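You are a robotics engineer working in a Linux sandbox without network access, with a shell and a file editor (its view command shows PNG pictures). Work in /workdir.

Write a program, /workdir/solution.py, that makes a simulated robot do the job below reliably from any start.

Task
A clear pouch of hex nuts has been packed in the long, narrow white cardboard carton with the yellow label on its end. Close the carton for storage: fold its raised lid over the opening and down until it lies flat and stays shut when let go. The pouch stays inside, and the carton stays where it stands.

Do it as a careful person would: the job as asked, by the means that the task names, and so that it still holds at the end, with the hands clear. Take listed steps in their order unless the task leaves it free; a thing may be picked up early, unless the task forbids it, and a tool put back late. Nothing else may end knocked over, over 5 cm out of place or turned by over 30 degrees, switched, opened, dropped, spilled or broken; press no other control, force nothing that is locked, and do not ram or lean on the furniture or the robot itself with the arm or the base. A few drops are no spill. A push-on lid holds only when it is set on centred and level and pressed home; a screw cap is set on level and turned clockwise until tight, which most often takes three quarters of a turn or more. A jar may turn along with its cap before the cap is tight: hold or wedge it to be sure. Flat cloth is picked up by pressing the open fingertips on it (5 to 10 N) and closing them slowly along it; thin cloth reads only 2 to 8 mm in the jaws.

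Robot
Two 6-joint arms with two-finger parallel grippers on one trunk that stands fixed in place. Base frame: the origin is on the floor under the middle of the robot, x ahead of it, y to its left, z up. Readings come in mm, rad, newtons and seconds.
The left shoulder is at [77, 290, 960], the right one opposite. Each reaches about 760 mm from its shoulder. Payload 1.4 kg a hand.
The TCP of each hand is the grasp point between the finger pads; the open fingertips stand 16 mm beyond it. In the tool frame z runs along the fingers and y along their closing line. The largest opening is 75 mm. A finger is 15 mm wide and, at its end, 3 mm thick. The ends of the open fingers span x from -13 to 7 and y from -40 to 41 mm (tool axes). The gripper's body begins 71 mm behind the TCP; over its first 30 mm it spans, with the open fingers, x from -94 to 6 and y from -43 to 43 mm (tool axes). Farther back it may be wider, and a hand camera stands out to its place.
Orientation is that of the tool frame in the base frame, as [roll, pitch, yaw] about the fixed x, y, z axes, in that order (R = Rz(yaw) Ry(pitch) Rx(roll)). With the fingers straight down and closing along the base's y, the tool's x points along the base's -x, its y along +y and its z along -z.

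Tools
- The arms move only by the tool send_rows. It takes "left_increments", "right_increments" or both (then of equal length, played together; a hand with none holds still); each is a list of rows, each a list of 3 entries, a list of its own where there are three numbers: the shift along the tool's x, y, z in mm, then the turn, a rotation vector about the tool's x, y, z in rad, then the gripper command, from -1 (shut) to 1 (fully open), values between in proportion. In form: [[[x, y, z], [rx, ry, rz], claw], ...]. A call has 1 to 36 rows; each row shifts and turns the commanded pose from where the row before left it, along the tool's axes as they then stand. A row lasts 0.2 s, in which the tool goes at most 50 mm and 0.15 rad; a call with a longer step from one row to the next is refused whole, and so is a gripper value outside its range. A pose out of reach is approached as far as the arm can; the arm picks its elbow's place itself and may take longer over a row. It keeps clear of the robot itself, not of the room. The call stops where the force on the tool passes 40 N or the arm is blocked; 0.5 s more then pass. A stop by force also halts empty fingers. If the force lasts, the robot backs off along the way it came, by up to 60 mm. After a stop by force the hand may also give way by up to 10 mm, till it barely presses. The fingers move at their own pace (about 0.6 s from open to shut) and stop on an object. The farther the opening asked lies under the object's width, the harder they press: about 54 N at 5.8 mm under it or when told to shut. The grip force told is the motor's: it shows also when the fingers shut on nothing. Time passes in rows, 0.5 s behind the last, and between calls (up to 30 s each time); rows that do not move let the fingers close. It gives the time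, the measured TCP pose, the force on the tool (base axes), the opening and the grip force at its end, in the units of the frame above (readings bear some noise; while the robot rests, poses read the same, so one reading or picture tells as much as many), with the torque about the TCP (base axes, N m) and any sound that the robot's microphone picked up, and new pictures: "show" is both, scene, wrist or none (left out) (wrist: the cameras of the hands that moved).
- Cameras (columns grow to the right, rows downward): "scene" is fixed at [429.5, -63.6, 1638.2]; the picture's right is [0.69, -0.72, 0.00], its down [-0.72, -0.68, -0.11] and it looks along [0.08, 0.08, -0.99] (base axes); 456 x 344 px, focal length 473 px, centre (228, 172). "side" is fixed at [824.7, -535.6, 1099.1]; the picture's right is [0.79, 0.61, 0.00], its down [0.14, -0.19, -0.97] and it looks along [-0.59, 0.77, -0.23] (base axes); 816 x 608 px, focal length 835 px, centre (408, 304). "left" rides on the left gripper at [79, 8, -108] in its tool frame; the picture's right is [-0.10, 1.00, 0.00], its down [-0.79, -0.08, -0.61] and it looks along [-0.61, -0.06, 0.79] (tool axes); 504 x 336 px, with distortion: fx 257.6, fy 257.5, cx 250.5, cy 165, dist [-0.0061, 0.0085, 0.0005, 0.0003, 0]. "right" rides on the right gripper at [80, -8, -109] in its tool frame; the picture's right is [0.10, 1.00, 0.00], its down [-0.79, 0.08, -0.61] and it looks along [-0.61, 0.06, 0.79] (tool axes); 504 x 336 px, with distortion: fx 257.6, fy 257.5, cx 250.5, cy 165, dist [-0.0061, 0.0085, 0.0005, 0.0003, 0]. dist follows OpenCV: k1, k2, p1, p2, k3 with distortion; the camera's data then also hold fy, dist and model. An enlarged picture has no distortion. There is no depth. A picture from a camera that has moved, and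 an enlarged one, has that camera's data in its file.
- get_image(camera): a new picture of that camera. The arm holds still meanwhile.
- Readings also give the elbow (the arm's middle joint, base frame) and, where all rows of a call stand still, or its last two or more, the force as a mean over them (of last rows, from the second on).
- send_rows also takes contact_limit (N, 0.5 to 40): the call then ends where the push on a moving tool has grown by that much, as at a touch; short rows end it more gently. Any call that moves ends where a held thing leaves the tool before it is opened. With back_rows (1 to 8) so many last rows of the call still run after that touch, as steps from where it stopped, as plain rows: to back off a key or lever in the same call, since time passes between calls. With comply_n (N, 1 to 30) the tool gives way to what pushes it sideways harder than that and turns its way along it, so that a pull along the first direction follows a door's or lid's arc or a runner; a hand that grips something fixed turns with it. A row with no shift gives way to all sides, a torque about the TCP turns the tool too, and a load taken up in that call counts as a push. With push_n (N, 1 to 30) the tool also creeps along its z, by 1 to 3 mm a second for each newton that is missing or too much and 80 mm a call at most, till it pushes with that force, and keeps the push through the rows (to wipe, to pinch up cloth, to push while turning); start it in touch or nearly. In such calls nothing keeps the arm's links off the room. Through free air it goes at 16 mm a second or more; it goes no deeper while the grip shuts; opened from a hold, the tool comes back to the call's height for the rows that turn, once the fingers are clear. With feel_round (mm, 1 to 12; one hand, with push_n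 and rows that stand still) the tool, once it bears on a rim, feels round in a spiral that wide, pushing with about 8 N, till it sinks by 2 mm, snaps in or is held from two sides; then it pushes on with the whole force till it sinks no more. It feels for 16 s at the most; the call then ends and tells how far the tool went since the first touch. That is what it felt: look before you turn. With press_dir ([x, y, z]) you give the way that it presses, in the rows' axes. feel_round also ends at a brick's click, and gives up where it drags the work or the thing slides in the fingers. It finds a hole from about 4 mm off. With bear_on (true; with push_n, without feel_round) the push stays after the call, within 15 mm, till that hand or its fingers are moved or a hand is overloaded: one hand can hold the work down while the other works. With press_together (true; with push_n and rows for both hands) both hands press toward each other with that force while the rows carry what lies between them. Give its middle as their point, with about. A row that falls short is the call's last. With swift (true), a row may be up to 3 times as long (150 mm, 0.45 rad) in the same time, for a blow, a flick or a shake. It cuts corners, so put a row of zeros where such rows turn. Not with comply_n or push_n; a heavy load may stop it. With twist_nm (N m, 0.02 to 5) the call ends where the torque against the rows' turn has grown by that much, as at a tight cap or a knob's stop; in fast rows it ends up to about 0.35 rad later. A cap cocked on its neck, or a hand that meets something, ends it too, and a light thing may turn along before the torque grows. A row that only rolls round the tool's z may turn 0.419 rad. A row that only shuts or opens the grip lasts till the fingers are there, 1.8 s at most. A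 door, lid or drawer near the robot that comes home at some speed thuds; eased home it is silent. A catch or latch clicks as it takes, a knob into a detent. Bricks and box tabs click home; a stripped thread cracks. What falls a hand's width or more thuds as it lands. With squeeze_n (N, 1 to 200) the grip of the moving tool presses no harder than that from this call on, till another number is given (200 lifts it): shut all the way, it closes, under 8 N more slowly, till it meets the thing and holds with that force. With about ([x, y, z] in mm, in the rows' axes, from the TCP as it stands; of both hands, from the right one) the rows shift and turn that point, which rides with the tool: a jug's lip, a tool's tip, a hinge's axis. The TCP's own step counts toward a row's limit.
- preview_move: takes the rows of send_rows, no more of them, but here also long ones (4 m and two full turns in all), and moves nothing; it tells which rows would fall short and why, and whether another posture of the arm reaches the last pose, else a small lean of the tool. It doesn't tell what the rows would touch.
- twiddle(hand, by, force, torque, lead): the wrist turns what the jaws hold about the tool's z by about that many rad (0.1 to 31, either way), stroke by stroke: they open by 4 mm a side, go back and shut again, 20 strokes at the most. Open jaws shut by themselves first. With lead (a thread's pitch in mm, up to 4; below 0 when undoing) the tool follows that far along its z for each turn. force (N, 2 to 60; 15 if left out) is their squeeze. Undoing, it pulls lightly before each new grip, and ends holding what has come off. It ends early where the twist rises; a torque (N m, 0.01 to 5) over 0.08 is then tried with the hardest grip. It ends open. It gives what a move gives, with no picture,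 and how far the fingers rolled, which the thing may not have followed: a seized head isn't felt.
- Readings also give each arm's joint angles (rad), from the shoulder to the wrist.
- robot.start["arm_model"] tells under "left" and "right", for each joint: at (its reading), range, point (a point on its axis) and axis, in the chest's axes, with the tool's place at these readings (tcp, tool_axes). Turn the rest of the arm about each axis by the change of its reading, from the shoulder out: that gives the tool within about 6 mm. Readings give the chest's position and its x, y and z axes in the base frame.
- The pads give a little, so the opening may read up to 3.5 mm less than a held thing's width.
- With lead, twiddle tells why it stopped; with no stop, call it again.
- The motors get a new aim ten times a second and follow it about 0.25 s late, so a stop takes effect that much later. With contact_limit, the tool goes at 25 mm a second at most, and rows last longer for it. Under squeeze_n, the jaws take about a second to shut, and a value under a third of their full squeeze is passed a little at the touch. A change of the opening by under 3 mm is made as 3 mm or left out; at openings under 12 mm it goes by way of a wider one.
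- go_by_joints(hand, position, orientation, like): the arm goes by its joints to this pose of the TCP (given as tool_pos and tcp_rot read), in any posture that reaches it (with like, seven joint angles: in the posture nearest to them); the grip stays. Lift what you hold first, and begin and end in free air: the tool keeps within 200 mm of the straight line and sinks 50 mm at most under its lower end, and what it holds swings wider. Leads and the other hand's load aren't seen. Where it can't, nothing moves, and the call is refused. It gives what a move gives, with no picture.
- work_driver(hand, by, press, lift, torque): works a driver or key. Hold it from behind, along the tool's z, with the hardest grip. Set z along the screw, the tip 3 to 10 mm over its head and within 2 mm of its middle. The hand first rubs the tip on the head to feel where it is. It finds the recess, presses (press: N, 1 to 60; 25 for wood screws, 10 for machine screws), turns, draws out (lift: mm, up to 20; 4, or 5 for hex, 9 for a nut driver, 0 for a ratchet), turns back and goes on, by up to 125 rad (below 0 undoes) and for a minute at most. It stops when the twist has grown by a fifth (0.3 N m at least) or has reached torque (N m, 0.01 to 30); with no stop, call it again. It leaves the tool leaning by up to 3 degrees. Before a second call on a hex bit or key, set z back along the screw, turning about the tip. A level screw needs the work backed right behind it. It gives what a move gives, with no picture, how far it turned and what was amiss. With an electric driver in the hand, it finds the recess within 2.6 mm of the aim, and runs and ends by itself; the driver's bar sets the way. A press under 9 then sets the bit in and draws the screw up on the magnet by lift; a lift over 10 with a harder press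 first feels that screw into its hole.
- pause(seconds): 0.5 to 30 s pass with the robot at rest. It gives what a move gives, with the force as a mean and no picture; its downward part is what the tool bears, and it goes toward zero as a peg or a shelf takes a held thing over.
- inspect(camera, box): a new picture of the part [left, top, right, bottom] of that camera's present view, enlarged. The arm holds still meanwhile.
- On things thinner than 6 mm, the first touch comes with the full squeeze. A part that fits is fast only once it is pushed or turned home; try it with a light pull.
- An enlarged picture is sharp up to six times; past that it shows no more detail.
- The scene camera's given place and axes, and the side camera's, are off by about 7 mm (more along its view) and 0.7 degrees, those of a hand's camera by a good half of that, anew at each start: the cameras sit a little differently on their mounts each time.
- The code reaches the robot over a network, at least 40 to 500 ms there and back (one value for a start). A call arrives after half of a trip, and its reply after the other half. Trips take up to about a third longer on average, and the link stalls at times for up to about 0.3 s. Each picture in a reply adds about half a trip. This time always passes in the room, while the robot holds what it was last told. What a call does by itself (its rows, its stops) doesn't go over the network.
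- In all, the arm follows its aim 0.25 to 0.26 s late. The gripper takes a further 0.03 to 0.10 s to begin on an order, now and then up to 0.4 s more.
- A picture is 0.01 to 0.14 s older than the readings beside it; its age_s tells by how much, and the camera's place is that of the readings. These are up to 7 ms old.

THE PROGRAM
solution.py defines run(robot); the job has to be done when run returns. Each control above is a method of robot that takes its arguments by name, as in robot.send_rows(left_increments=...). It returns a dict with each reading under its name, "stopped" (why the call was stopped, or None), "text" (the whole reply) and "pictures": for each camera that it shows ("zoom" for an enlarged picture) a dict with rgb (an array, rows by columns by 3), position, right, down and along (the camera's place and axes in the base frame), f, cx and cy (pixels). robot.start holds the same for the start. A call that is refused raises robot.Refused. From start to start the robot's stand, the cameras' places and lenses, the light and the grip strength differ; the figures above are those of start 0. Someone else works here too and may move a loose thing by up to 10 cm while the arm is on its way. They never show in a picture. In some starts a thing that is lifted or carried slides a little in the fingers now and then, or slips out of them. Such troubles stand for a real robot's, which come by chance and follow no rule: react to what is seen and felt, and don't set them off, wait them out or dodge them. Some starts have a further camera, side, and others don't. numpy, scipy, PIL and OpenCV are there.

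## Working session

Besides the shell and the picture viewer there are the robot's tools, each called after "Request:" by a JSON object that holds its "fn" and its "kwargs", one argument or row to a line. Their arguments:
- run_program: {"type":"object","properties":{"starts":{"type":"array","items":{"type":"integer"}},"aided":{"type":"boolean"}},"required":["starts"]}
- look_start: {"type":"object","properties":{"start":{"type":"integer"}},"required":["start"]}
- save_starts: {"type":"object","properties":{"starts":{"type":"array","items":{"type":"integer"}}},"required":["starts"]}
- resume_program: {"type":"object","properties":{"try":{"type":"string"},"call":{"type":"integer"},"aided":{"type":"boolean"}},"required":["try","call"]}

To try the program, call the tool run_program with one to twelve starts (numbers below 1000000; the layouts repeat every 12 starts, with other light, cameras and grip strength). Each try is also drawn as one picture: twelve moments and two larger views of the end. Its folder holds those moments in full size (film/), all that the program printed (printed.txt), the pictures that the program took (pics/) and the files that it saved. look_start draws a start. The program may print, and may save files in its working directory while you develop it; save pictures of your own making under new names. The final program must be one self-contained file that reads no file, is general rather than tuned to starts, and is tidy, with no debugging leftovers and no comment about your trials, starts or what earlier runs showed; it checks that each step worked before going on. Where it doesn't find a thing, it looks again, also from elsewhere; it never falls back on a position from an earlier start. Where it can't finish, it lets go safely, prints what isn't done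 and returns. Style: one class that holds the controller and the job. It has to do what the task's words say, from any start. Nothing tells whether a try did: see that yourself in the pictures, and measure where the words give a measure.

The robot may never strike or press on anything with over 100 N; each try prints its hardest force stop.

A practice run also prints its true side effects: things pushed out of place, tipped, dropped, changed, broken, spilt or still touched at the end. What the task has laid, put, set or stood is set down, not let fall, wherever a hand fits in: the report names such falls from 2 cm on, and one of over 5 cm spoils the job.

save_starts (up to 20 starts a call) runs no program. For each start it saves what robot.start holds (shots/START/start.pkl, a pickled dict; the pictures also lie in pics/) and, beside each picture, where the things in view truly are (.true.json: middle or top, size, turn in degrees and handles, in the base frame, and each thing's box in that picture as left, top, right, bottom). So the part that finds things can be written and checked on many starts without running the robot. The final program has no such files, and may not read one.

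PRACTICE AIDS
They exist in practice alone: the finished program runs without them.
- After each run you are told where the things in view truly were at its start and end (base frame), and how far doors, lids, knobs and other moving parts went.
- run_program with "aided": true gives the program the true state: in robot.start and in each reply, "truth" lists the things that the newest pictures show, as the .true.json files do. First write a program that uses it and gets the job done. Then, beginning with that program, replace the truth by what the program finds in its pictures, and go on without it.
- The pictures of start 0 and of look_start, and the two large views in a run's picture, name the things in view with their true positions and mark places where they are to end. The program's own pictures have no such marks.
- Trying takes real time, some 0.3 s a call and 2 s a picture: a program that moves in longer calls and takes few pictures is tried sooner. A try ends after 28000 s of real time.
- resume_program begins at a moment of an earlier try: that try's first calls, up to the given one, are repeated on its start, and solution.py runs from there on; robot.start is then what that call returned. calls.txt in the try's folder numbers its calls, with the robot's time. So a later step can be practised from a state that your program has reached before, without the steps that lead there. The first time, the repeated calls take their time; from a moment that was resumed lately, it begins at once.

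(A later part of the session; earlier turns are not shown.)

Request:
{"fn": "run_program", "kwargs": {
  "starts": [20,21,22,23,24,25,26,27,28],
  "aided": true
}}

```text
start 20: the program ran to its end; ended at 108 s after 44 calls; force stops 0; side effects: none; picture: runs/011_start20/film.png
truly, at the start (base frame, mm): carton lid middle [591.0, 45.0, 844.0], turned to 110.0 degrees (shut 0.0, open 240.0); red marked die middle [491.0, -187.0, 757.0], turned -90.0 degrees; outer fold of the carton lid middle [589.0, 51.0, 891.0], turned to 0.7 degrees (shut -58.0, open 150.0); green tie wire middle [505.0, 121.0, 758.0]; orange marked die middle [491.0, -223.0, 757.0], turned -90.0 degrees; gun lever middle [504.0, 173.0, 753.0], turned to -0.0 degrees (shut 0.0, open 20.0); red jumper wire middle [531.0, -39.0, 745.0]; crimp tool handle middle [539.0, -167.0, 759.0], turned to -0.0 degrees (shut 0.0, open 13.0); termination gun middle [522.0, 177.0, 753.0], turned -90.0 degrees; yellow marked die middle [490.0, -298.0, 757.0], turned -90.0 degrees; wire hook middle [529.0, 213.0, 751.0], turned -56.0 degrees; crimp tool case middle [527.0, -255.0, 755.0], turned -90.0 degrees; crimp gauge middle [566.0, -190.0, 753.0], turned -84.0 degrees; locator die middle [482.0, -337.0, 757.0], turned -90.0 degrees; phone carton middle [593.0, -21.0, 775.0], turned -90.0 degrees; clamp screw middle [547.0, 301.0, 756.0], turned to -0.0 degrees (shut 0.0, open 360.0)
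truly, at the end (base frame, mm): carton lid middle [592.0, -10.0, 808.0], turned to 0.1 degrees (shut 0.0, open 240.0); locator die middle [482.0, -337.0, 757.0], turned -90.0 degrees; yellow marked die middle [490.0, -298.0, 757.0], turned -90.0 degrees; orange marked die middle [491.0, -223.0, 757.0], turned -90.0 degrees; small hex key middle [493.0, -402.0, 752.0], turned -90.0 degrees; spare screw packet middle [517.0, -372.0, 757.0], turned -90.0 degrees; red marked die middle [491.0, -187.0, 757.0], turned -90.0 degrees; crimp tool case middle [527.0, -256.0, 755.0], turned -90.0 degrees; clamp screw middle [547.0, 301.0, 756.0], turned to -0.0 degrees (shut 0.0, open 360.0); gun lever middle [504.0, 173.0, 753.0], turned to -0.0 degrees (shut 0.0, open 20.0); wire hook middle [529.0, 213.0, 751.0], turned -56.0 degrees; crimp ram middle [555.0, -354.0, 758.0], slid to -0.0 (shut 0.0, open 4.0); green tie wire middle [505.0, 121.0, 758.0]; crimp tool handle middle [539.0, -167.0, 759.0], turned to -0.0 degrees (shut 0.0, open 13.0); crimp tool middle [572.0, -255.0, 759.0], turned -90.0 degrees; termination gun middle [522.0, 177.0, 753.0], turned -90.0 degrees
truly, parts that move: carton lid turns from 0 (shut) to 240 (open) degrees: 110 at the start, 0.1 to 110 on the way, 0.1 at the end; outer fold of the carton lid turns from -58 (shut) to 150 (open) degrees: 0.7 at the start, -58.5 to 0.7 on the way, -58.5 at the end; gun lever turns from 0 (shut) to 20 (open) degrees: -0 at the start, -0 to -0 on the way, -0 at the end; crimp tool handle turns from 0 (shut) to 13 (open) degrees: -0 at the start, -0 to -0 on the way, -0 at the end; clamp screw turns from 0 (shut) to 360 (open) degrees: -0 at the start, -0 to -0 on the way, -0 at the end; clamp pad slides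 from 12 (shut) to -36 (open) mm: -0 at the start, -0 to -0 on the way, -0 at the end; crimp ram slides from 0 (shut) to 4 (open) mm: -0 at the start, -0 to -0 on the way, -0 at the end; gun lever turns from 0 (shut) to 20 (open) degrees: -0 at the start, -0 to -0 on the way, -0 at the end
The carton is shut.

start 21: the program ran to its end; ended at 99 s after 43 calls; force stops 0; side effects: none; picture: runs/011_start21/film.png
truly, at the start (base frame, mm): carton lid middle [591.0, -5.0, 844.0], turned to 110.0 degrees (shut 0.0, open 240.0); red marked die middle [491.0, -237.0, 757.0], turned -90.0 degrees; orange marked die middle [491.0, -273.0, 757.0], turned -90.0 degrees; green tie wire middle [505.0, 71.0, 758.0]; crimp tool handle middle [539.0, -217.0, 759.0], turned to -0.0 degrees (shut 0.0, open 13.0); gun lever middle [504.0, 123.0, 753.0], turned to -0.0 degrees (shut 0.0, open 20.0); red jumper wire middle [531.0, -89.0, 745.0]; outer fold of the carton lid middle [589.0, 1.0, 891.0], turned to 0.7 degrees (shut -58.0, open 150.0); yellow marked die middle [490.0, -348.0, 757.0], turned -90.0 degrees; crimp tool case middle [527.0, -306.0, 755.0], turned -90.0 degrees; wire hook middle [529.0, 163.0, 751.0], turned -56.0 degrees; crimp gauge middle [566.0, -240.0, 753.0], turned -84.0 degrees; termination gun middle [522.0, 127.0, 753.0], turned -90.0 degrees; locator die middle [482.0, -387.0, 757.0], turned -90.0 degrees; phone carton middle [593.0, -71.0, 775.0], turned -90.0 degrees; crimp tool middle [572.0, -305.0, 759.0], turned -90.0 degrees
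truly, at the end (base frame, mm): carton lid middle [592.0, -58.0, 808.0], turned to 0.1 degrees (shut 0.0, open 240.0); yellow marked die middle [490.0, -348.0, 757.0], turned -90.0 degrees; orange marked die middle [491.0, -273.0, 757.0], turned -90.0 degrees; locator die middle [482.0, -387.0, 757.0], turned -90.0 degrees; red marked die middle [491.0, -237.0, 757.0], turned -90.0 degrees; crimp tool case middle [527.0, -306.0, 755.0], turned -90.0 degrees; spare screw packet middle [517.0, -422.0, 757.0], turned -90.0 degrees; small hex key middle [493.0, -452.0, 752.0], turned -90.0 degrees; crimp tool handle middle [539.0, -217.0, 759.0], turned to -0.0 degrees (shut 0.0, open 13.0); clamp screw middle [547.0, 251.0, 756.0], turned to -0.0 degrees (shut 0.0, open 360.0); crimp ram middle [555.0, -405.0, 758.0], slid to -0.0 (shut 0.0, open 4.0); wire hook middle [529.0, 163.0, 751.0], turned -56.0 degrees; crimp tool middle [572.0, -305.0, 759.0], turned -90.0 degrees; gun lever middle [504.0, 123.0, 753.0], turned to -0.0 degrees (shut 0.0, open 20.0); crimp gauge middle [566.0, -240.0, 753.0], turned -84.0 degrees; green tie wire middle [505.0, 71.0, 758.0]
truly, parts that move: carton lid turns from 0 (shut) to 240 (open) degrees: 110 at the start, 0.1 to 110 on the way, 0.1 at the end; crimp tool handle turns from 0 (shut) to 13 (open) degrees: -0 at the start, -0 to -0 on the way, -0 at the end; gun lever turns from 0 (shut) to 20 (open) degrees: -0 at the start, -0 to -0 on the way, -0 at the end; outer fold of the carton lid turns from -58 (shut) to 150 (open) degrees: 0.7 at the start, -58.5 to 0.7 on the way, -58.5 at the end; clamp screw turns from 0 (shut) to 360 (open) degrees: -0 at the start, -0 to -0 on the way, -0 at the end; crimp ram slides from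 0 (shut) to 4 (open) mm: -0 at the start, -0 to -0 on the way, -0 at the end; gun lever turns from 0 (shut) to 20 (open) degrees: -0 at the start, -0 to -0 on the way, -0 at the end; gun lever turns from 0 (shut) to 20 (open) degrees: -0 at the start, -0 to -0 on the way, -0 at the end
The carton is shut.

start 22: the program ran to its end; ended at 101 s after 47 calls; force stops 0; side effects: none; picture: runs/011_start22/film.png
truly, at the start (base frame, mm): carton lid middle [641.0, 95.0, 844.0], turned to 110.0 degrees (shut 0.0, open 240.0); green tie wire middle [555.0, 171.0, 758.0]; red marked die middle [541.0, -137.0, 757.0], turned -90.0 degrees; orange marked die middle [541.0, -173.0, 757.0], turned -90.0 degrees; gun lever middle [554.0, 223.0, 753.0], turned to -0.0 degrees (shut 0.0, open 20.0); outer fold of the carton lid middle [639.0, 101.0, 891.0], turned to 0.7 degrees (shut -58.0, open 150.0); yellow marked die middle [540.0, -248.0, 757.0], turned -90.0 degrees; locator die middle [532.0, -287.0, 757.0], turned -90.0 degrees; crimp tool handle middle [589.0, -118.0, 759.0], turned to -0.0 degrees (shut 0.0, open 13.0); termination gun middle [572.0, 227.0, 753.0], turned -90.0 degrees; wire hook middle [579.0, 263.0, 751.0], turned -56.0 degrees; crimp tool case middle [577.0, -206.0, 755.0], turned -90.0 degrees; red jumper wire middle [581.0, 11.0, 745.0]; crimp gauge middle [616.0, -140.0, 753.0], turned -84.0 degrees; spare screw packet middle [567.0, -322.0, 757.0], turned -90.0 degrees; crimp tool middle [622.0, -205.0, 759.0], turned -90.0 degrees
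truly, at the end (base frame, mm): carton lid middle [641.0, 42.0, 808.0], turned to 0.1 degrees (shut 0.0, open 240.0); locator die middle [532.0, -287.0, 757.0], turned -90.0 degrees; yellow marked die middle [540.0, -248.0, 757.0], turned -90.0 degrees; small hex key middle [543.0, -352.0, 752.0], turned -90.0 degrees; spare screw packet middle [567.0, -322.0, 757.0], turned -90.0 degrees; gun lever middle [554.0, 223.0, 753.0], turned to -0.0 degrees (shut 0.0, open 20.0); orange marked die middle [541.0, -173.0, 757.0], turned -90.0 degrees; wire hook middle [579.0, 263.0, 751.0], turned -56.0 degrees; green tie wire middle [555.0, 171.0, 758.0]; red marked die middle [541.0, -137.0, 757.0], turned -90.0 degrees; clamp screw middle [597.0, 351.0, 756.0], turned to -0.0 degrees (shut 0.0, open 360.0); crimp tool case middle [577.0, -206.0, 755.0], turned -90.0 degrees; crimp ram middle [605.0, -305.0, 758.0], slid to -0.0 (shut 0.0, open 4.0); termination gun middle [572.0, 227.0, 753.0], turned -90.0 degrees; crimp tool middle [622.0, -205.0, 759.0], turned -90.0 degrees; crimp tool handle middle [589.0, -118.0, 759.0], turned to -0.0 degrees (shut 0.0, open 13.0)
truly, parts that move: carton lid turns from 0 (shut) to 240 (open) degrees: 110 at the start, 0.1 to 110 on the way, 0.1 at the end; gun lever turns from 0 (shut) to 20 (open) degrees: -0 at the start, -0 to -0 on the way, -0 at the end; outer fold of the carton lid turns from -58 (shut) to 150 (open) degrees: 0.7 at the start, -58.5 to 0.7 on the way, -58.5 at the end; crimp tool handle turns from 0 (shut) to 13 (open) degrees: -0 at the start, -0 to -0 on the way, -0 at the end; clamp screw turns from 0 (shut) to 360 (open) degrees: -0 at the start, -0 to -0 on the way, -0 at the end; crimp ram slides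 from 0 (shut) to 4 (open) mm: -0 at the start, -0 to -0 on the way, -0 at the end; gun lever turns from 0 (shut) to 20 (open) degrees: -0 at the start, -0 to -0 on the way, -0 at the end; gun lever turns from 0 (shut) to 20 (open) degrees: -0 at the start, -0 to -0 on the way, -0 at the end
The carton is shut.

start 23: the program ran to its end; ended at 103 s after 43 calls; force stops 0; side effects: none; picture: runs/011_start23/film.png
truly, at the start (base frame, mm): carton lid middle [591.0, 45.0, 844.0], turned to 110.0 degrees (shut 0.0, open 240.0); green tie wire middle [505.0, 121.0, 758.0]; outer fold of the carton lid middle [589.0, 51.0, 891.0], turned to 0.7 degrees (shut -58.0, open 150.0); gun lever middle [504.0, 173.0, 753.0], turned to -0.0 degrees (shut 0.0, open 20.0); termination gun middle [522.0, 177.0, 753.0], turned -90.0 degrees; wire hook middle [529.0, 213.0, 751.0], turned -56.0 degrees; red jumper wire middle [531.0, -39.0, 745.0]; red marked die middle [491.0, -187.0, 757.0], turned -90.0 degrees; clamp screw middle [547.0, 301.0, 756.0], turned to -0.0 degrees (shut 0.0, open 360.0); phone carton middle [593.0, -21.0, 775.0], turned -90.0 degrees; orange marked die middle [491.0, -223.0, 757.0], turned -90.0 degrees; crimp tool handle middle [539.0, -167.0, 759.0], turned to -0.0 degrees (shut 0.0, open 13.0); gun lever middle [643.0, 184.0, 753.0], turned to -0.0 degrees (shut 0.0, open 20.0); yellow marked die middle [490.0, -298.0, 757.0], turned -90.0 degrees; crimp tool case middle [527.0, -256.0, 755.0], turned -90.0 degrees; bench clamp middle [619.0, 297.0, 757.0], turned -90.0 degrees
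truly, at the end (base frame, mm): carton lid middle [592.0, -9.0, 808.0], turned to 0.1 degrees (shut 0.0, open 240.0); locator die middle [482.0, -337.0, 757.0], turned -90.0 degrees; yellow marked die middle [490.0, -298.0, 757.0], turned -90.0 degrees; orange marked die middle [491.0, -223.0, 757.0], turned -90.0 degrees; spare screw packet middle [517.0, -372.0, 757.0], turned -90.0 degrees; small hex key middle [493.0, -402.0, 752.0], turned -90.0 degrees; red marked die middle [491.0, -187.0, 757.0], turned -90.0 degrees; crimp tool case middle [527.0, -256.0, 755.0], turned -90.0 degrees; clamp screw middle [547.0, 301.0, 756.0], turned to -0.0 degrees (shut 0.0, open 360.0); gun lever middle [504.0, 173.0, 753.0], turned to -0.0 degrees (shut 0.0, open 20.0); wire hook middle [529.0, 213.0, 751.0], turned -56.0 degrees; crimp ram middle [555.0, -355.0, 758.0], slid to -0.0 (shut 0.0, open 4.0); green tie wire middle [505.0, 121.0, 758.0]; crimp tool handle middle [539.0, -167.0, 759.0], turned to -0.0 degrees (shut 0.0, open 13.0); crimp tool middle [572.0, -255.0, 759.0], turned -90.0 degrees; termination gun middle [522.0, 177.0, 753.0], turned -90.0 degrees
truly, parts that move: carton lid turns from 0 (shut) to 240 (open) degrees: 110 at the start, 0.1 to 110 on the way, 0.1 at the end; outer fold of the carton lid turns from -58 (shut) to 150 (open) degrees: 0.7 at the start, -58.5 to 0.7 on the way, -58.5 at the end; gun lever turns from 0 (shut) to 20 (open) degrees: -0 at the start, -0 to -0 on the way, -0 at the end; clamp screw turns from 0 (shut) to 360 (open) degrees: -0 at the start, -0 to -0 on the way, -0 at the end; crimp tool handle turns from 0 (shut) to 13 (open) degrees: -0 at the start, -0 to -0 on the way, -0 at the end; gun lever turns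 from 0 (shut) to 20 (open) degrees: -0 at the start, -0 to -0 on the way, -0 at the end; gun lever turns from 0 (shut) to 20 (open) degrees: -0 at the start, -0 to -0 on the way, -0 at the end; clamp pad slides from 12 (shut) to -36 (open) mm: -0 at the start, -0 to -0 on the way, -0 at the end
The carton is shut.

start 24: the program ran to its end; ended at 101 s after 44 calls; force stops 0; side effects: none; picture: runs/011_start24/film.png
truly, at the start (base frame, mm): carton lid middle [591.0, -5.0, 844.0], turned to 110.0 degrees (shut 0.0, open 240.0); gun lever middle [504.0, 123.0, 753.0], turned to -0.0 degrees (shut 0.0, open 20.0); green tie wire middle [505.0, 71.0, 758.0]; red marked die middle [491.0, -237.0, 757.0], turned -90.0 degrees; wire hook middle [529.0, 163.0, 751.0], turned -56.0 degrees; outer fold of the carton lid middle [589.0, 1.0, 891.0], turned to 0.7 degrees (shut -58.0, open 150.0); termination gun middle [522.0, 127.0, 753.0], turned -90.0 degrees; orange marked die middle [491.0, -273.0, 757.0], turned -90.0 degrees; red jumper wire middle [531.0, -89.0, 745.0]; crimp tool handle middle [539.0, -217.0, 759.0], turned to -0.0 degrees (shut 0.0, open 13.0); clamp screw middle [547.0, 251.0, 756.0], turned to -0.0 degrees (shut 0.0, open 360.0); phone carton middle [593.0, -71.0, 775.0], turned -90.0 degrees; crimp gauge middle [566.0, -240.0, 753.0], turned -84.0 degrees; yellow marked die middle [490.0, -348.0, 757.0], turned -90.0 degrees; crimp tool case middle [527.0, -306.0, 755.0], turned -90.0 degrees; locator die middle [482.0, -387.0, 757.0], turned -90.0 degrees
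truly, at the end (base frame, mm): carton lid middle [592.0, -57.0, 808.0], turned to 0.1 degrees (shut 0.0, open 240.0); yellow marked die middle [490.0, -348.0, 757.0], turned -90.0 degrees; orange marked die middle [491.0, -273.0, 757.0], turned -90.0 degrees; locator die middle [482.0, -387.0, 757.0], turned -90.0 degrees; red marked die middle [491.0, -237.0, 757.0], turned -90.0 degrees; crimp tool case middle [527.0, -306.0, 755.0], turned -90.0 degrees; spare screw packet middle [517.0, -422.0, 757.0], turned -90.0 degrees; small hex key middle [493.0, -452.0, 752.0], turned -90.0 degrees; clamp screw middle [547.0, 251.0, 756.0], turned to -0.0 degrees (shut 0.0, open 360.0); crimp tool handle middle [539.0, -217.0, 759.0], turned to -0.0 degrees (shut 0.0, open 13.0); wire hook middle [529.0, 163.0, 751.0], turned -56.0 degrees; crimp ram middle [555.0, -405.0, 758.0], slid to -0.0 (shut 0.0, open 4.0); gun lever middle [504.0, 123.0, 753.0], turned to -0.0 degrees (shut 0.0, open 20.0); crimp tool middle [572.0, -305.0, 759.0], turned -90.0 degrees; crimp gauge middle [566.0, -240.0, 753.0], turned -84.0 degrees; green tie wire middle [505.0, 71.0, 758.0]
truly, parts that move: carton lid turns from 0 (shut) to 240 (open) degrees: 110 at the start, 0.1 to 110 on the way, 0.1 at the end; gun lever turns from 0 (shut) to 20 (open) degrees: -0 at the start, -0 to -0 on the way, -0 at the end; outer fold of the carton lid turns from -58 (shut) to 150 (open) degrees: 0.7 at the start, -58.5 to 0.7 on the way, -58.5 at the end; crimp tool handle turns from 0 (shut) to 13 (open) degrees: -0 at the start, -0 to -0 on the way, -0 at the end; clamp screw turns from 0 (shut) to 360 (open) degrees: -0 at the start, -0 to -0 on the way, -0 at the end; crimp ram slides from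 0 (shut) to 4 (open) mm: -0 at the start, -0 to -0 on the way, -0 at the end; gun lever turns from 0 (shut) to 20 (open) degrees: -0 at the start, -0 to -0 on the way, -0 at the end; gun lever turns from 0 (shut) to 20 (open) degrees: -0 at the start, -0 to -0 on the way, -0 at the end
The carton is shut.

start 25: the program ran to its end; ended at 108 s after 46 calls; force stops 0; side effects: none; picture: runs/011_start25/film.png
truly, at the start (base frame, mm): carton lid middle [641.0, 95.0, 844.0], turned to 110.0 degrees (shut 0.0, open 240.0); red marked die middle [541.0, -137.0, 757.0], turned -90.0 degrees; orange marked die middle [541.0, -173.0, 757.0], turned -90.0 degrees; yellow marked die middle [540.0, -248.0, 757.0], turned -90.0 degrees; crimp tool handle middle [589.0, -118.0, 759.0], turned to -0.0 degrees (shut 0.0, open 13.0); red jumper wire middle [581.0, 11.0, 745.0]; outer fold of the carton lid middle [639.0, 101.0, 891.0], turned to 0.7 degrees (shut -58.0, open 150.0); crimp tool case middle [577.0, -206.0, 755.0], turned -90.0 degrees; locator die middle [532.0, -287.0, 757.0], turned -90.0 degrees; clamp screw middle [597.0, 351.0, 756.0], turned to -0.0 degrees (shut 0.0, open 360.0); crimp gauge middle [616.0, -140.0, 753.0], turned -84.0 degrees
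truly, at the end (base frame, mm): carton lid middle [641.0, 43.0, 808.0], turned to 0.1 degrees (shut 0.0, open 240.0); locator die middle [532.0, -287.0, 757.0], turned -90.0 degrees; yellow marked die middle [540.0, -248.0, 757.0], turned -90.0 degrees; small hex key middle [543.0, -352.0, 752.0], turned -90.0 degrees; spare screw packet middle [567.0, -322.0, 757.0], turned -90.0 degrees; gun lever middle [554.0, 223.0, 753.0], turned to -0.0 degrees (shut 0.0, open 20.0); orange marked die middle [541.0, -173.0, 757.0], turned -90.0 degrees; wire hook middle [579.0, 263.0, 751.0], turned -56.0 degrees; green tie wire middle [555.0, 171.0, 758.0]; red marked die middle [541.0, -137.0, 757.0], turned -90.0 degrees; clamp screw middle [597.0, 351.0, 756.0], turned to -0.0 degrees (shut 0.0, open 360.0); crimp tool case middle [577.0, -206.0, 755.0], turned -90.0 degrees; crimp ram middle [605.0, -305.0, 758.0], slid to -0.0 (shut 0.0, open 4.0); termination gun middle [572.0, 227.0, 753.0], turned -90.0 degrees; crimp tool middle [622.0, -205.0, 759.0], turned -90.0 degrees; crimp tool handle middle [589.0, -118.0, 759.0], turned to -0.0 degrees (shut 0.0, open 13.0)
truly, parts that move: carton lid turns from 0 (shut) to 240 (open) degrees: 110 at the start, 0.1 to 110 on the way, 0.1 at the end; crimp tool handle turns from 0 (shut) to 13 (open) degrees: -0 at the start, -0 to -0 on the way, -0 at the end; outer fold of the carton lid turns from -58 (shut) to 150 (open) degrees: 0.7 at the start, -58.5 to 0.7 on the way, -58.5 at the end; clamp screw turns from 0 (shut) to 360 (open) degrees: -0 at the start, -0 to -0 on the way, -0 at the end; gun lever turns from 0 (shut) to 20 (open) degrees: -0 at the start, -0 to -0 on the way, -0 at the end; gun lever turns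 from 0 (shut) to 20 (open) degrees: -0 at the start, -0 to -0 on the way, -0 at the end; gun lever turns from 0 (shut) to 20 (open) degrees: -0 at the start, -0 to -0 on the way, -0 at the end; clamp pad slides from 12 (shut) to -36 (open) mm: -0 at the start, -0 to -0 on the way, -0 at the end
The carton is shut.

start 26: the program ran to its end; ended at 110 s after 45 calls; force stops 0; side effects: none; picture: runs/011_start26/film.png
truly, at the start (base frame, mm): carton lid middle [591.0, 45.0, 844.0], turned to 110.0 degrees (shut 0.0, open 240.0); red marked die middle [491.0, -187.0, 757.0], turned -90.0 degrees; orange marked die middle [491.0, -223.0, 757.0], turned -90.0 degrees; yellow marked die middle [490.0, -298.0, 757.0], turned -90.0 degrees; outer fold of the carton lid middle [589.0, 51.0, 891.0], turned to 0.7 degrees (shut -58.0, open 150.0); crimp tool handle middle [539.0, -167.0, 759.0], turned to -0.0 degrees (shut 0.0, open 13.0); green tie wire middle [505.0, 121.0, 758.0]; gun lever middle [504.0, 173.0, 753.0], turned to -0.0 degrees (shut 0.0, open 20.0); crimp tool case middle [527.0, -255.0, 755.0], turned -90.0 degrees; locator die middle [482.0, -337.0, 757.0], turned -90.0 degrees; wire hook middle [529.0, 213.0, 751.0], turned -56.0 degrees; red jumper wire middle [531.0, -39.0, 745.0]; crimp gauge middle [566.0, -190.0, 753.0], turned -84.0 degrees; termination gun middle [522.0, 177.0, 753.0], turned -90.0 degrees; crimp tool middle [572.0, -255.0, 759.0], turned -90.0 degrees; spare screw packet middle [517.0, -372.0, 757.0], turned -90.0 degrees
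truly, at the end (base frame, mm): carton lid middle [591.0, -7.0, 808.0], turned to 0.1 degrees (shut 0.0, open 240.0); locator die middle [482.0, -337.0, 757.0], turned -90.0 degrees; yellow marked die middle [490.0, -298.0, 757.0], turned -90.0 degrees; orange marked die middle [491.0, -223.0, 757.0], turned -90.0 degrees; small hex key middle [493.0, -402.0, 752.0], turned -90.0 degrees; spare screw packet middle [517.0, -372.0, 757.0], turned -90.0 degrees; red marked die middle [491.0, -187.0, 757.0], turned -90.0 degrees; crimp tool case middle [527.0, -256.0, 755.0], turned -90.0 degrees; clamp screw middle [547.0, 301.0, 756.0], turned to -0.0 degrees (shut 0.0, open 360.0); gun lever middle [504.0, 173.0, 753.0], turned to -0.0 degrees (shut 0.0, open 20.0); wire hook middle [529.0, 213.0, 751.0], turned -56.0 degrees; crimp ram middle [555.0, -354.0, 758.0], slid to -0.0 (shut 0.0, open 4.0); green tie wire middle [505.0, 121.0, 758.0]; crimp tool middle [572.0, -255.0, 759.0], turned -90.0 degrees; crimp tool handle middle [539.0, -167.0, 759.0], turned to -0.0 degrees (shut 0.0, open 13.0); termination gun middle [522.0, 177.0, 753.0], turned -90.0 degrees
truly, parts that move: carton lid turns from 0 (shut) to 240 (open) degrees: 110 at the start, 0.1 to 110 on the way, 0.1 at the end; outer fold of the carton lid turns from -58 (shut) to 150 (open) degrees: 0.7 at the start, -58.5 to 0.7 on the way, -58.5 at the end; crimp tool handle turns from 0 (shut) to 13 (open) degrees: -0 at the start, -0 to -0 on the way, -0 at the end; gun lever turns from 0 (shut) to 20 (open) degrees: -0 at the start, -0 to -0 on the way, -0 at the end; clamp screw turns from 0 (shut) to 360 (open) degrees: -0 at the start, -0 to -0 on the way, -0 at the end; crimp ram slides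 from 0 (shut) to 4 (open) mm: -0 at the start, -0 to -0 on the way, -0 at the end; gun lever turns from 0 (shut) to 20 (open) degrees: -0 at the start, -0 to -0 on the way, -0 at the end; gun lever turns from 0 (shut) to 20 (open) degrees: -0 at the start, -0 to -0 on the way, -0 at the end
The carton is shut.

start 27: the program ran to its end; ended at 108 s after 45 calls; force stops 0; side effects: none; picture: runs/011_start27/film.png
truly, at the start (base frame, mm): carton lid middle [591.0, -5.0, 844.0], turned to 110.0 degrees (shut 0.0, open 240.0); red marked die middle [491.0, -237.0, 757.0], turned -90.0 degrees; orange marked die middle [491.0, -273.0, 757.0], turned -90.0 degrees; outer fold of the carton lid middle [589.0, 1.0, 891.0], turned to 0.7 degrees (shut -58.0, open 150.0); green tie wire middle [505.0, 71.0, 758.0]; gun lever middle [504.0, 123.0, 753.0], turned to -0.0 degrees (shut 0.0, open 20.0); crimp tool handle middle [539.0, -217.0, 759.0], turned to -0.0 degrees (shut 0.0, open 13.0); red jumper wire middle [531.0, -89.0, 745.0]; wire hook middle [529.0, 163.0, 751.0], turned -56.0 degrees; yellow marked die middle [490.0, -348.0, 757.0], turned -90.0 degrees; termination gun middle [522.0, 127.0, 753.0], turned -90.0 degrees; crimp tool case middle [527.0, -306.0, 755.0], turned -90.0 degrees; crimp gauge middle [566.0, -240.0, 753.0], turned -84.0 degrees; locator die middle [482.0, -387.0, 757.0], turned -90.0 degrees; phone carton middle [593.0, -71.0, 775.0], turned -90.0 degrees; clamp screw middle [547.0, 251.0, 756.0], turned to -0.0 degrees (shut 0.0, open 360.0)
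truly, at the end (base frame, mm): carton lid middle [592.0, -59.0, 808.0], turned to 0.1 degrees (shut 0.0, open 240.0); yellow marked die middle [490.0, -348.0, 757.0], turned -90.0 degrees; orange marked die middle [491.0, -273.0, 757.0], turned -90.0 degrees; locator die middle [482.0, -387.0, 757.0], turned -90.0 degrees; red marked die middle [491.0, -237.0, 757.0], turned -90.0 degrees; crimp tool case middle [527.0, -306.0, 755.0], turned -90.0 degrees; spare screw packet middle [517.0, -422.0, 757.0], turned -90.0 degrees; clamp screw middle [547.0, 251.0, 756.0], turned to -0.0 degrees (shut 0.0, open 360.0); small hex key middle [493.0, -452.0, 752.0], turned -90.0 degrees; crimp tool handle middle [539.0, -217.0, 759.0], turned to -0.0 degrees (shut 0.0, open 13.0); wire hook middle [529.0, 163.0, 751.0], turned -56.0 degrees; crimp ram middle [555.0, -405.0, 758.0], slid to -0.0 (shut 0.0, open 4.0); gun lever middle [504.0, 123.0, 753.0], turned to -0.0 degrees (shut 0.0, open 20.0); crimp tool middle [572.0, -305.0, 759.0], turned -90.0 degrees; crimp gauge middle [566.0, -240.0, 753.0], turned -84.0 degrees; green tie wire middle [505.0, 71.0, 758.0]
truly, parts that move: carton lid turns from 0 (shut) to 240 (open) degrees: 110 at the start, 0.1 to 110 on the way, 0.1 at the end; outer fold of the carton lid turns from -58 (shut) to 150 (open) degrees: 0.7 at the start, -58.5 to 0.7 on the way, -58.5 at the end; gun lever turns from 0 (shut) to 20 (open) degrees: -0 at the start, -0 to -0 on the way, -0 at the end; crimp tool handle turns from 0 (shut) to 13 (open) degrees: -0 at the start, -0 to -0 on the way, -0 at the end; clamp screw turns from 0 (shut) to 360 (open) degrees: -0 at the start, -0 to -0 on the way, -0 at the end; crimp ram slides from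 0 (shut) to 4 (open) mm: -0 at the start, -0 to -0 on the way, -0 at the end; gun lever turns from 0 (shut) to 20 (open) degrees: -0 at the start, -0 to -0 on the way, -0 at the end; gun lever turns from 0 (shut) to 20 (open) degrees: -0 at the start, -0 to -0 on the way, -0 at the end
The carton is shut.

start 28: the program ran to its end; ended at 96 s after 40 calls; force stops 0; side effects: none; picture: runs/011_start28/film.png
truly, at the start (base frame, mm): carton lid middle [641.0, 95.0, 844.0], turned to 110.0 degrees (shut 0.0, open 240.0); red marked die middle [541.0, -137.0, 757.0], turned -90.0 degrees; orange marked die middle [541.0, -173.0, 757.0], turned -90.0 degrees; yellow marked die middle [540.0, -248.0, 757.0], turned -90.0 degrees; green tie wire middle [555.0, 171.0, 758.0]; crimp tool handle middle [589.0, -118.0, 759.0], turned to -0.0 degrees (shut 0.0, open 13.0); gun lever middle [554.0, 223.0, 753.0], turned to -0.0 degrees (shut 0.0, open 20.0); locator die middle [532.0, -287.0, 757.0], turned -90.0 degrees; crimp tool case middle [577.0, -206.0, 755.0], turned -90.0 degrees; outer fold of the carton lid middle [639.0, 101.0, 891.0], turned to 0.7 degrees (shut -58.0, open 150.0); red jumper wire middle [581.0, 11.0, 745.0]; crimp gauge middle [616.0, -140.0, 753.0], turned -84.0 degrees; wire hook middle [579.0, 263.0, 751.0], turned -56.0 degrees; termination gun middle [572.0, 227.0, 753.0], turned -90.0 degrees; spare screw packet middle [567.0, -322.0, 757.0], turned -90.0 degrees; crimp tool middle [622.0, -205.0, 759.0], turned -90.0 degrees
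truly, at the end (base frame, mm): carton lid middle [642.0, 40.0, 808.0], turned to 0.1 degrees (shut 0.0, open 240.0); locator die middle [532.0, -287.0, 757.0], turned -90.0 degrees; yellow marked die middle [540.0, -248.0, 757.0], turned -90.0 degrees; small hex key middle [543.0, -352.0, 752.0], turned -90.0 degrees; gun lever middle [554.0, 223.0, 753.0], turned to -0.0 degrees (shut 0.0, open 20.0); spare screw packet middle [567.0, -322.0, 757.0], turned -90.0 degrees; orange marked die middle [541.0, -173.0, 757.0], turned -90.0 degrees; wire hook middle [579.0, 263.0, 751.0], turned -56.0 degrees; green tie wire middle [555.0, 171.0, 758.0]; clamp screw middle [597.0, 351.0, 756.0], turned to -0.0 degrees (shut 0.0, open 360.0); red marked die middle [541.0, -137.0, 757.0], turned -90.0 degrees; crimp tool case middle [577.0, -206.0, 755.0], turned -90.0 degrees; crimp ram middle [605.0, -305.0, 758.0], slid to -0.0 (shut 0.0, open 4.0); termination gun middle [572.0, 227.0, 753.0], turned -90.0 degrees; crimp tool middle [622.0, -205.0, 759.0], turned -90.0 degrees; crimp tool handle middle [589.0, -118.0, 759.0], turned to -0.0 degrees (shut 0.0, open 13.0)
truly, parts that move: carton lid turns from 0 (shut) to 240 (open) degrees: 110 at the start, 0.1 to 110 on the way, 0.1 at the end; crimp tool handle turns from 0 (shut) to 13 (open) degrees: -0 at the start, -0 to -0 on the way, -0 at the end; gun lever turns from 0 (shut) to 20 (open) degrees: -0 at the start, -0 to -0 on the way, -0 at the end; outer fold of the carton lid turns from -58 (shut) to 150 (open) degrees: 0.7 at the start, -58.5 to 0.7 on the way, -58.5 at the end; clamp screw turns from 0 (shut) to 360 (open) degrees: -0 at the start, -0 to -0 on the way, -0 at the end; crimp ram slides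 from 0 (shut) to 4 (open) mm: -0 at the start, -0 to -0 on the way, -0 at the end; gun lever turns from 0 (shut) to 20 (open) degrees: -0 at the start, -0 to -0 on the way, -0 at the end; gun lever turns from 0 (shut) to 20 (open) degrees: -0 at the start, -0 to -0 on the way, -0 at the end
The carton is shut.
```

```bash
cd /workdir; for s in 20 21 22 23 24 25 26 27 28; do echo == $s; grep -v "settle\|heard" runs/011_start$s/dev.txt | sed 's/  */ /g; s/found //; s/merit //; s/mount .* true/ T/' | cut -c1-150; done
```

```text
== 20
search (array([584.7, 37.6, 820.9, 0.1, 112.2, 65.4]), 0.86, 1.0)
t18 fit [582.6 25.2 811.6 0.1 112.8 65.7 -0.2 0.5 1.6] 0.84 1.13 yel 0.92 cov 0.44  T [590. 32. 808. -0. 110. 58.7]
t28 fit [586.3 24.7 809.3 0.1 115.2 65.7 -1.1 1.4 0.8] 0.87 1.14 yel 0.99 cov 0.35  T [590. 32. 808. -0. 110. 58.7]
t35 fit [585.8 27.8 812. 0.1 114.3 65. -1. 1.4 0.8] 0.93 0.87 yel 0.50 cov 0.39  T [590. 32. 808. -0. 110. 58.7]
t39 fit [585.9 28. 812.5 0.1 114. 65.1 -0.8 1.2 0.9] 0.89 0.85 yel 0.50 cov 0.40  T [590. 32. 808. -0. 110. 58.7]
 gap 2.0 8.5
t50 fit [585.2 25.2 809.3 0.2 109.9 7.3 0.1 1.6 -0.1] 0.75 0.78 yel 0.50 cov 0.40  T [591. 29. 808. -0. 106.6 3. ]
t73 fit [583.8 20.8 805.5 0.2 -0.4 0.4 0.1 1.3 0.2] 0.81 1.11 yel 0.95 cov 0.78  T [591. 29. 808. -0. 1.3 4.5]
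t73 fit [585. 19.2 805.5 0.2 101.2 6.9 -0.3 1.3 0.3] 0.69 0.90 yel 0.96 cov 0.77  T [591. 29. 808. -0. 1.3 4.5]
 press (aim,hand,fz) 70/73/0.8 15/23/1.8 10/19/1.5 6/14/2.1 2/10/3.0 -2/10/2.2 -6/9/3.3 -10/9/2.7 140/134/-3.0
t104 fit [585.2 19.5 804.7 0.2 -0.6 0.1 -0.1 1.4 0.2] 0.78 1.10 yel 0.96 cov 0.79  T [591. 29. 808. 0.6 0.1 -0.5]
== 21
search (array([594.4, -12.2, 798.6, 0.5, 112.9, 66.8]), 0.9, 1.06)
t15 fit [587. -21.3 810.7 0.6 113.4 66. -1.6 -0.6 0.7] 0.90 1.16 yel 0.98 cov 0.42  T [590. -19. 808. -0. 110. 58.7]
t20 fit [586.3 -15.1 808.4 0.6 112.7 65.8 -1.1 -0.7 0.1] 0.83 1.11 yel 0.99 cov 0.32  T [590. -19. 808. -0. 110. 58.7]
t26 fit [586.5 -11.8 809.2 0.5 111. 66.3 -0.5 -1.1 0.5] 0.87 0.89 yel 0.50 cov 0.40  T [590. -19. 808. -0. 110. 58.7]
t30 fit [586.5 -11.3 808.6 0.5 110.6 66.5 -0.2 -1.1 0.4] 0.88 0.88 yel 0.50 cov 0.39  T [590. -19. 808. -0. 110. 58.7]
 gap 1.8 58.1
t41 fit [585.9 -12.6 806.7 0.6 103.9 7.4 0.2 -0.7 0.1] 0.75 0.80 yel 0.50 cov 0.44  T [591. -19. 808. -0. 103.6 0.8]
t63 fit [587.7 -14.6 808.5 0.6 -0.2 0.4 -0.9 -0.3 0.1] 0.80 1.21 yel 0.99 cov 0.78  T [591. -19. 808. -0. 0.5 1.2]
t63 fit [589. -14.6 807.4 0.6 99.9 6.5 -0.4 -0.4 0.1] 0.72 0.99 yel 0.99 cov 0.78  T [591. -19. 808. -0. 0.5 1.2]
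 press (aim,hand,fz) 70/73/-0.4 15/23/1.7 10/18/1.7 6/15/2.4 2/10/2.5 -2/6/2.0 -6/4/1.6 -10/1/1.7 -14/-3/2.2 -18/-4/2.8 -22/-4/3.2 140/139/-1.1
t94 fit [588.5 -15.8 808.8 0.6 -0.7 0.1 -1. -0.3 0.1] 0.83 1.20 yel 0.99 cov 0.78  T [591. -19. 808. -0. 0.1 -0.5]
== 22
search (array([657.1, 99.8, 796.7, -0.7, 111.6, 66.1]), 0.88, 1.07)
t14 fit [636.1 75. 809.1 -0.4 113.2 66. -0.8 -0.6 -2.1] 0.92 1.15 yel 0.93 cov 0.37  T [640. 81. 808. -0. 110. 58.7]
t20 fit [635.3 79. 808. -0.4 111.8 66.1 0. -0.8 -1.6] 0.89 1.11 yel 0.94 cov 0.29  T [640. 81. 808. -0. 110. 58.7]
t29 fit [635.8 83.5 809.5 -0.4 110.8 66.3 0.8 -1.1 -2. ] 0.91 0.88 yel 0.50 cov 0.36  T [640. 81. 808. -0. 110. 58.7]
t33 fit [636.3 84.6 810.9 -0.4 110.6 66.1 0.8 -1.3 -2. ] 0.92 0.88 yel 0.50 cov 0.34  T [640. 81. 808. -0. 110. 58.7]
 gap 2.5 6.0
t44 fit [636.5 82.3 806.3 -0.4 104.8 8. 1.3 -0.6 -2.1] 0.77 0.78 yel 0.50 cov 0.34  T [641. 81. 808. -0.6 103.5 1.2]
t66 fit [635.9 80.1 806. -0.3 0.5 0.2 0.1 -0.2 -2.6] 0.84 1.19 yel 0.95 cov 0.79  T [641. 81. 808. -0.6 0.7 2.1]
t66 fit [638.4 80.8 804. -0.4 101.1 7.4 0.4 -0.3 -2. ] 0.66 0.96 yel 0.95 cov 0.76  T [641. 81. 808. -0.6 0.7 2.1]
 press (aim,hand,fz) 70/70/-0.2 15/23/2.6 10/17/2.2 6/15/1.8 2/9/1.5 -2/6/1.5 -6/3/2.8 -10/2/3.0 -14/2/2.5 -18/2/4.0 140/139/-2.3
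t97 fit [637. 77.4 805.1 -0.3 -0.7 0.1 -0.5 -0. -2.5] 0.80 1.16 yel 0.96 cov 0.77  T [641. 81. 808. -0.6 0.1 -0.5]
== 23
search (array([582.8, 29.6, 807.9, 0.5, 108.9, 64.9]), 0.83, 0.94)
t15 fit [593.2 35.9 805.6 0.5 112.2 65.9 -2. -1.2 -1. ] 0.84 1.21 yel 0.95 cov 0.34  T [590. 31. 808. -0. 110. 58.7]
t21 fit [595.6 36. 804.5 0.5 114.2 65.8 -2.7 -1.4 -0.9] 0.83 1.09 yel 0.98 cov 0.31  T [590. 31. 808. -0. 110. 58.7]
t27 fit [593.6 33.7 806.3 0.6 114.9 66.2 -1.8 -1.9 -1.5] 0.82 0.84 yel 0.50 cov 0.39  T [590. 31. 808. -0. 110. 58.7]
t33 fit [593.7 33.7 806.8 0.6 114.4 66.3 -1.9 -2.1 -1.4] 0.87 0.85 yel 0.50 cov 0.40  T [590. 31. 808. -0. 110. 58.7]
 gap 2.4 7.2
t42 fit [593.2 30.6 804.1 0.7 110.5 6.6 -1.2 -1.7 -2.7] 0.76 0.77 yel 0.50 cov 0.42  T [590. 30. 808. 0.6 106.4 -0.2]
t65 fit [593.1 31. 803.9 0.7 -0.2 0.1 -2.3 -0.7 -2.2] 0.83 1.19 yel 0.95 cov 0.77  T [590. 30. 808. 0.6 0.6 1.4]
t65 fit [594.7 28.4 803.9 0.7 100. 6.1 -2.8 -0.9 -2.2] 0.69 0.95 yel 0.95 cov 0.77  T [590. 30. 808. 0.6 0.6 1.4]
 press (aim,hand,fz) 70/72/0.1 15/24/1.6 10/19/1.3 6/14/1.6 2/11/3.7 -2/8/2.0 -6/2/1.7 -10/-1/1.7 -14/-1/3.2 -18/-1/4.1 -22/-2/4.8 140/138/-1.2
t99 fit [594. 29. 804.6 0.7 -0.5 0.2 -2.8 -0.7 -2.2] 0.77 1.13 yel 0.94 cov 0.77  T [591. 30. 808. 0.6 0.1 -0.5]
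== 24
search (array([584.7, -21.9, 826.2, -0.7, 112.8, 65.5]), 0.81, 0.98)
t18 fit [578.8 -42. 823.1 -0.3 114.4 65.6 2. 2.5 -4.1] 0.88 1.10 yel 0.96 cov 0.44  T [590. -19. 808. -0. 110. 58.7]
t25 fit [577.8 -33.5 825.6 -0.4 111.8 65.5 5.2 2.3 -3.6] 0.88 1.08 yel 1.00 cov 0.36  T [590. -19. 808. -0. 110. 58.7]
t31 fit [579.8 -26.7 825.3 -0.4 110.6 66.2 5.3 2.4 -4. ] 0.88 0.91 yel 0.50 cov 0.40  T [590. -19. 808. -0. 110. 58.7]
t36 fit [580.3 -25.7 824.8 -0.4 110.3 67.2 5.4 2.4 -4. ] 0.88 0.89 yel 0.50 cov 0.38  T [590. -19. 808. -0. 110. 58.7]
 gap 1.8 53.9
t46 fit [579.5 -25.3 822.7 -0.4 102.7 8.4 5.9 3. -4. ] 0.77 0.81 yel 0.50 cov 0.42  T [591. -18. 808. -0. 102.8 1. ]
t68 fit [578.7 -25.6 821.2 -0.4 1.2 0.1 5.6 2.5 -4.7] 0.83 1.14 yel 0.96 cov 0.80  T [591. -19. 808. -0. 0.5 1.3]
t68 fit [584.6 -23.2 817. -0.5 100.6 8.6 5.4 2.9 -2.1] 0.68 0.91 yel 0.99 cov 0.68  T [591. -19. 808. -0. 0.5 1.3]
 press (aim,hand,fz) 70/72/1.3 15/24/1.7 10/18/2.2 6/13/1.8 2/9/2.4 -2/6/1.4 -6/6/1.8 -10/5/2.7 -14/5/3.5 140/135/-4.6
t97 fit [578.4 -25.4 820.3 -0.4 0.9 0.1 5.7 2.8 -4.9] 0.76 1.07 yel 0.98 cov 0.83  T [591. -19. 808. -0. 0.1 -0.5]
== 25
search (array([634.3, 55.8, 825.5, 0. , 110.4, 66. ]), 0.9, 0.96)
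t15 fit [638.5 70.8 816. -0.2 109.5 64.7 1.6 2.5 2.9] 0.90 1.16 yel 0.84 cov 0.30  T [640. 81. 808. -0. 110. 58.7]
t21 fit [641.3 71.3 817.9 -0.2 113.8 64.3 -1.5 4.2 1.7] 0.87 1.12 yel 0.99 cov 0.30  T [640. 81. 808. -0. 110. 58.7]
t28 fit [641.3 79.3 818.9 -0.2 110.8 65. -1. 4.2 1.8] 0.88 0.87 yel 0.50 cov 0.38  T [640. 81. 808. -0. 110. 58.7]
t35 fit [639.8 78.2 819.4 -0.2 111.1 64.8 -0.6 4. 1.7] 0.86 0.85 yel 0.50 cov 0.37  T [640. 81. 808. -0. 110. 58.7]
t39 fit [638.7 78.4 819. -0.2 111. 65. -0.4 4.1 1.5] 0.86 0.86 yel 0.50 cov 0.37  T [640. 81. 808. -0. 110. 58.7]
 gap 1.3 57.9
t50 fit [638.4 80.1 816.8 -0.2 103.8 8.6 0. 4.6 1.7] 0.81 0.82 yel 0.50 cov 0.37  T [641. 81. 808. -0. 104. 2.2]
t72 fit [638.1 73.8 813.8 -0.2 0. 0.6 0.7 3.4 2. ] 0.85 1.11 yel 0.86 cov 0.80  T [641. 81. 808. -0. 0.9 2.8]
t72 fit [639.2 72.1 813.4 -0.2 101.1 7.7 0.5 3.3 1.9] 0.71 0.91 yel 0.91 cov 0.80  T [641. 81. 808. -0. 0.9 2.8]
 press (aim,hand,fz) 70/73/-0.3 15/24/2.8 10/20/2.9 6/16/2.4 2/11/1.3 -2/8/1.8 -6/7/2.6 -10/7/3.5 -14/7/4.2 140/140/-2.5
t104 fit [639.7 70.6 810.9 -0.2 -0.6 0.2 0.4 3.6 2. ] 0.85 1.20 yel 0.93 cov 0.79  T [641. 81. 808. -0. 0.1 -0.5]
== 26
search (array([597.8, 27. , 807.6, -0.2, 113.7, 65.7]), 0.81, 0.99)
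t15 fit [591.5 17.2 809.5 -0.1 113.3 65.5 2.2 0.6 -2.6] 0.86 1.11 yel 0.96 cov 0.37  T [590. 32. 808. -0. 110. 58.7]
t21 fit [595.3 23.2 814.3 -0.1 113.9 64.9 2.8 0.8 -2.1] 0.83 1.05 yel 1.00 cov 0.29  T [590. 32. 808. -0. 110. 58.7]
t28 fit [593.8 30.7 817. -0.2 111.1 65.1 3.4 0.9 -1.7] 0.89 0.86 yel 0.50 cov 0.37  T [590. 32. 808. -0. 110. 58.7]
t35 fit [591.7 29.7 818.1 -0.2 110.3 65.3 3.7 1. -1.5] 0.93 0.89 yel 0.50 cov 0.35  T [590. 32. 808. -0. 110. 58.7]
t39 fit [593.6 29.5 816.8 -0.2 110.2 66.4 4. 0.9 -1.5] 0.88 0.89 yel 0.50 cov 0.36  T [590. 32. 808. -0. 110. 58.7]
 gap 1.7 59.5
t50 fit [593.2 29.5 815. -0.2 103.3 9. 4.3 1.2 -1.8] 0.77 0.80 yel 0.50 cov 0.37  T [590. 31. 808. -0. 102.6 0.8]
t74 fit [590.7 28.1 809.9 -0.1 0.8 0.3 4. 0.6 -3.1] 0.82 1.17 yel 0.97 cov 0.76  T [590. 31. 808. -0. 0.5 1.3]
t74 fit [593.6 25.5 808.4 -0.1 101.5 8.4 3.4 0.6 -2.4] 0.67 0.93 yel 0.98 cov 0.73  T [590. 31. 808. -0. 0.5 1.3]
 press (aim,hand,fz) 70/73/0.1 15/24/1.6 10/19/2.1 6/14/0.8 2/11/1.2 -2/7/1.7 -6/7/1.9 -10/7/2.2 -14/7/3.8 140/137/-1.7
t106 fit [592.1 22.5 808.3 -0.1 -0.7 0.3 3. 0.8 -3.2] 0.85 1.14 yel 0.97 cov 0.76  T [590. 31. 808. -0. 0.1 -0.5]
== 27
search (array([597.2, -16.7, 821. , 0. , 110.9, 66.1]), 0.74, 0.95)
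t15 fit [574.1 -37.8 822.5 0.2 114.7 65.8 4.3 1.9 -0.3] 0.93 1.11 yel 0.95 cov 0.48  T [590. -19. 808. -0. 110. 58.7]
t20 fit [571.6 -34.9 827.1 0.2 115.2 65.6 4.5 2.7 0.4] 0.84 1.06 yel 0.97 cov 0.33  T [590. -19. 808. -0. 110. 58.7]
t26 fit [572.3 -28.3 829.8 0.2 114.1 66.1 4.5 3.3 0.2] 0.95 0.86 yel 0.50 cov 0.36  T [590. -19. 808. -0. 110. 58.7]
t35 fit [571.8 -28.4 830.9 0.2 114.2 66.2 4.6 3.4 0.2] 0.93 0.86 yel 0.50 cov 0.37  T [590. -19. 808. -0. 110. 58.7]
t38 fit [571.5 -28.4 831.1 0.2 114.2 65.6 4.6 3.5 0.1] 0.92 0.85 yel 0.50 cov 0.38  T [590. -19. 808. -0. 110. 58.7]
 gap 2.4 9.4
t51 fit [570.8 -31.3 827.9 0.3 108.4 7.5 5.3 4. -0.8] 0.78 0.77 yel 0.50 cov 0.42  T [591. -20. 808. 0.6 106.2 1.5]
t73 fit [570.5 -37.8 822.2 0.3 -0.4 0.4 5.7 1.8 -1.2] 0.87 1.18 yel 0.94 cov 0.78  T [591. -20. 808. 0.6 0.9 3. ]
t73 fit [571.9 -39.4 821.9 0.3 102.6 7.5 5.3 1.7 -1. ] 0.74 0.96 yel 0.97 cov 0.78  T [591. -20. 808. 0.6 0.9 3. ]
 press (aim,hand,fz) 70/73/-0.3 15/24/1.2 10/19/3.2 6/15/1.1 2/11/1.7 -2/9/1.8 -6/9/3.5 -10/8/2.9 140/138/-0.3
t103 fit [571.8 -39.9 819.9 0.4 -0.5 0.1 5.4 2. -1.4] 0.79 1.15 yel 0.97 cov 0.78  T [591. -20. 808. 0.6 0.1 -0.5]
== 28
search (array([646.2, 91. , 817.7, 0.1, 110.9, 65.9]), 0.89, 1.08)
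t14 fit [640.4 78.3 805.6 0.2 113.3 65.8 -1.3 -1.3 2.3] 0.90 1.15 yel 0.94 cov 0.34  T [640. 81. 808. -0. 110. 58.7]
t20 fit [643.5 80.2 802.3 0.2 114. 65.2 -2. -0.6 1.4] 0.87 1.09 yel 1.00 cov 0.28  T [640. 81. 808. -0. 110. 58.7]
t27 fit [643.9 82. 804.3 0.1 113.7 65.6 -1.7 -0.7 1.5] 0.92 0.88 yel 0.50 cov 0.36  T [640. 81. 808. -0. 110. 58.7]
 gap 2.2 4.5
t38 fit [643.2 79. 802.2 0.2 108.1 7.2 -1.1 -0.3 0.7] 0.78 0.80 yel 0.50 cov 0.39  T [641. 79. 808. 0.6 105.3 2.7]
t60 fit [640.9 75.2 801.2 0.3 -0.3 0.4 -1.4 -0.8 1.1] 0.82 1.12 yel 0.96 cov 0.78  T [641. 79. 808. 0.6 1.2 4. ]
t60 fit [642. 74.3 801.3 0.3 101.2 6.6 -1.6 -0.9 1.1] 0.71 0.92 yel 0.96 cov 0.78  T [641. 79. 808. 0.6 1.2 4. ]
 press (aim,hand,fz) 70/72/1.3 15/24/2.0 10/20/2.2 6/14/2.4 2/14/1.7 -2/8/2.6 -6/5/2.9 -10/4/3.6 -14/4/4.4 -18/4/4.0 140/139/-2.5
t92 fit [641.6 76.5 799.3 0.2 -0.6 -0. -1.1 -0.5 1.2] 0.85 1.21 yel 1.00 cov 0.78  T [641. 79. 808. 0.6 0.1 -0.5]
```

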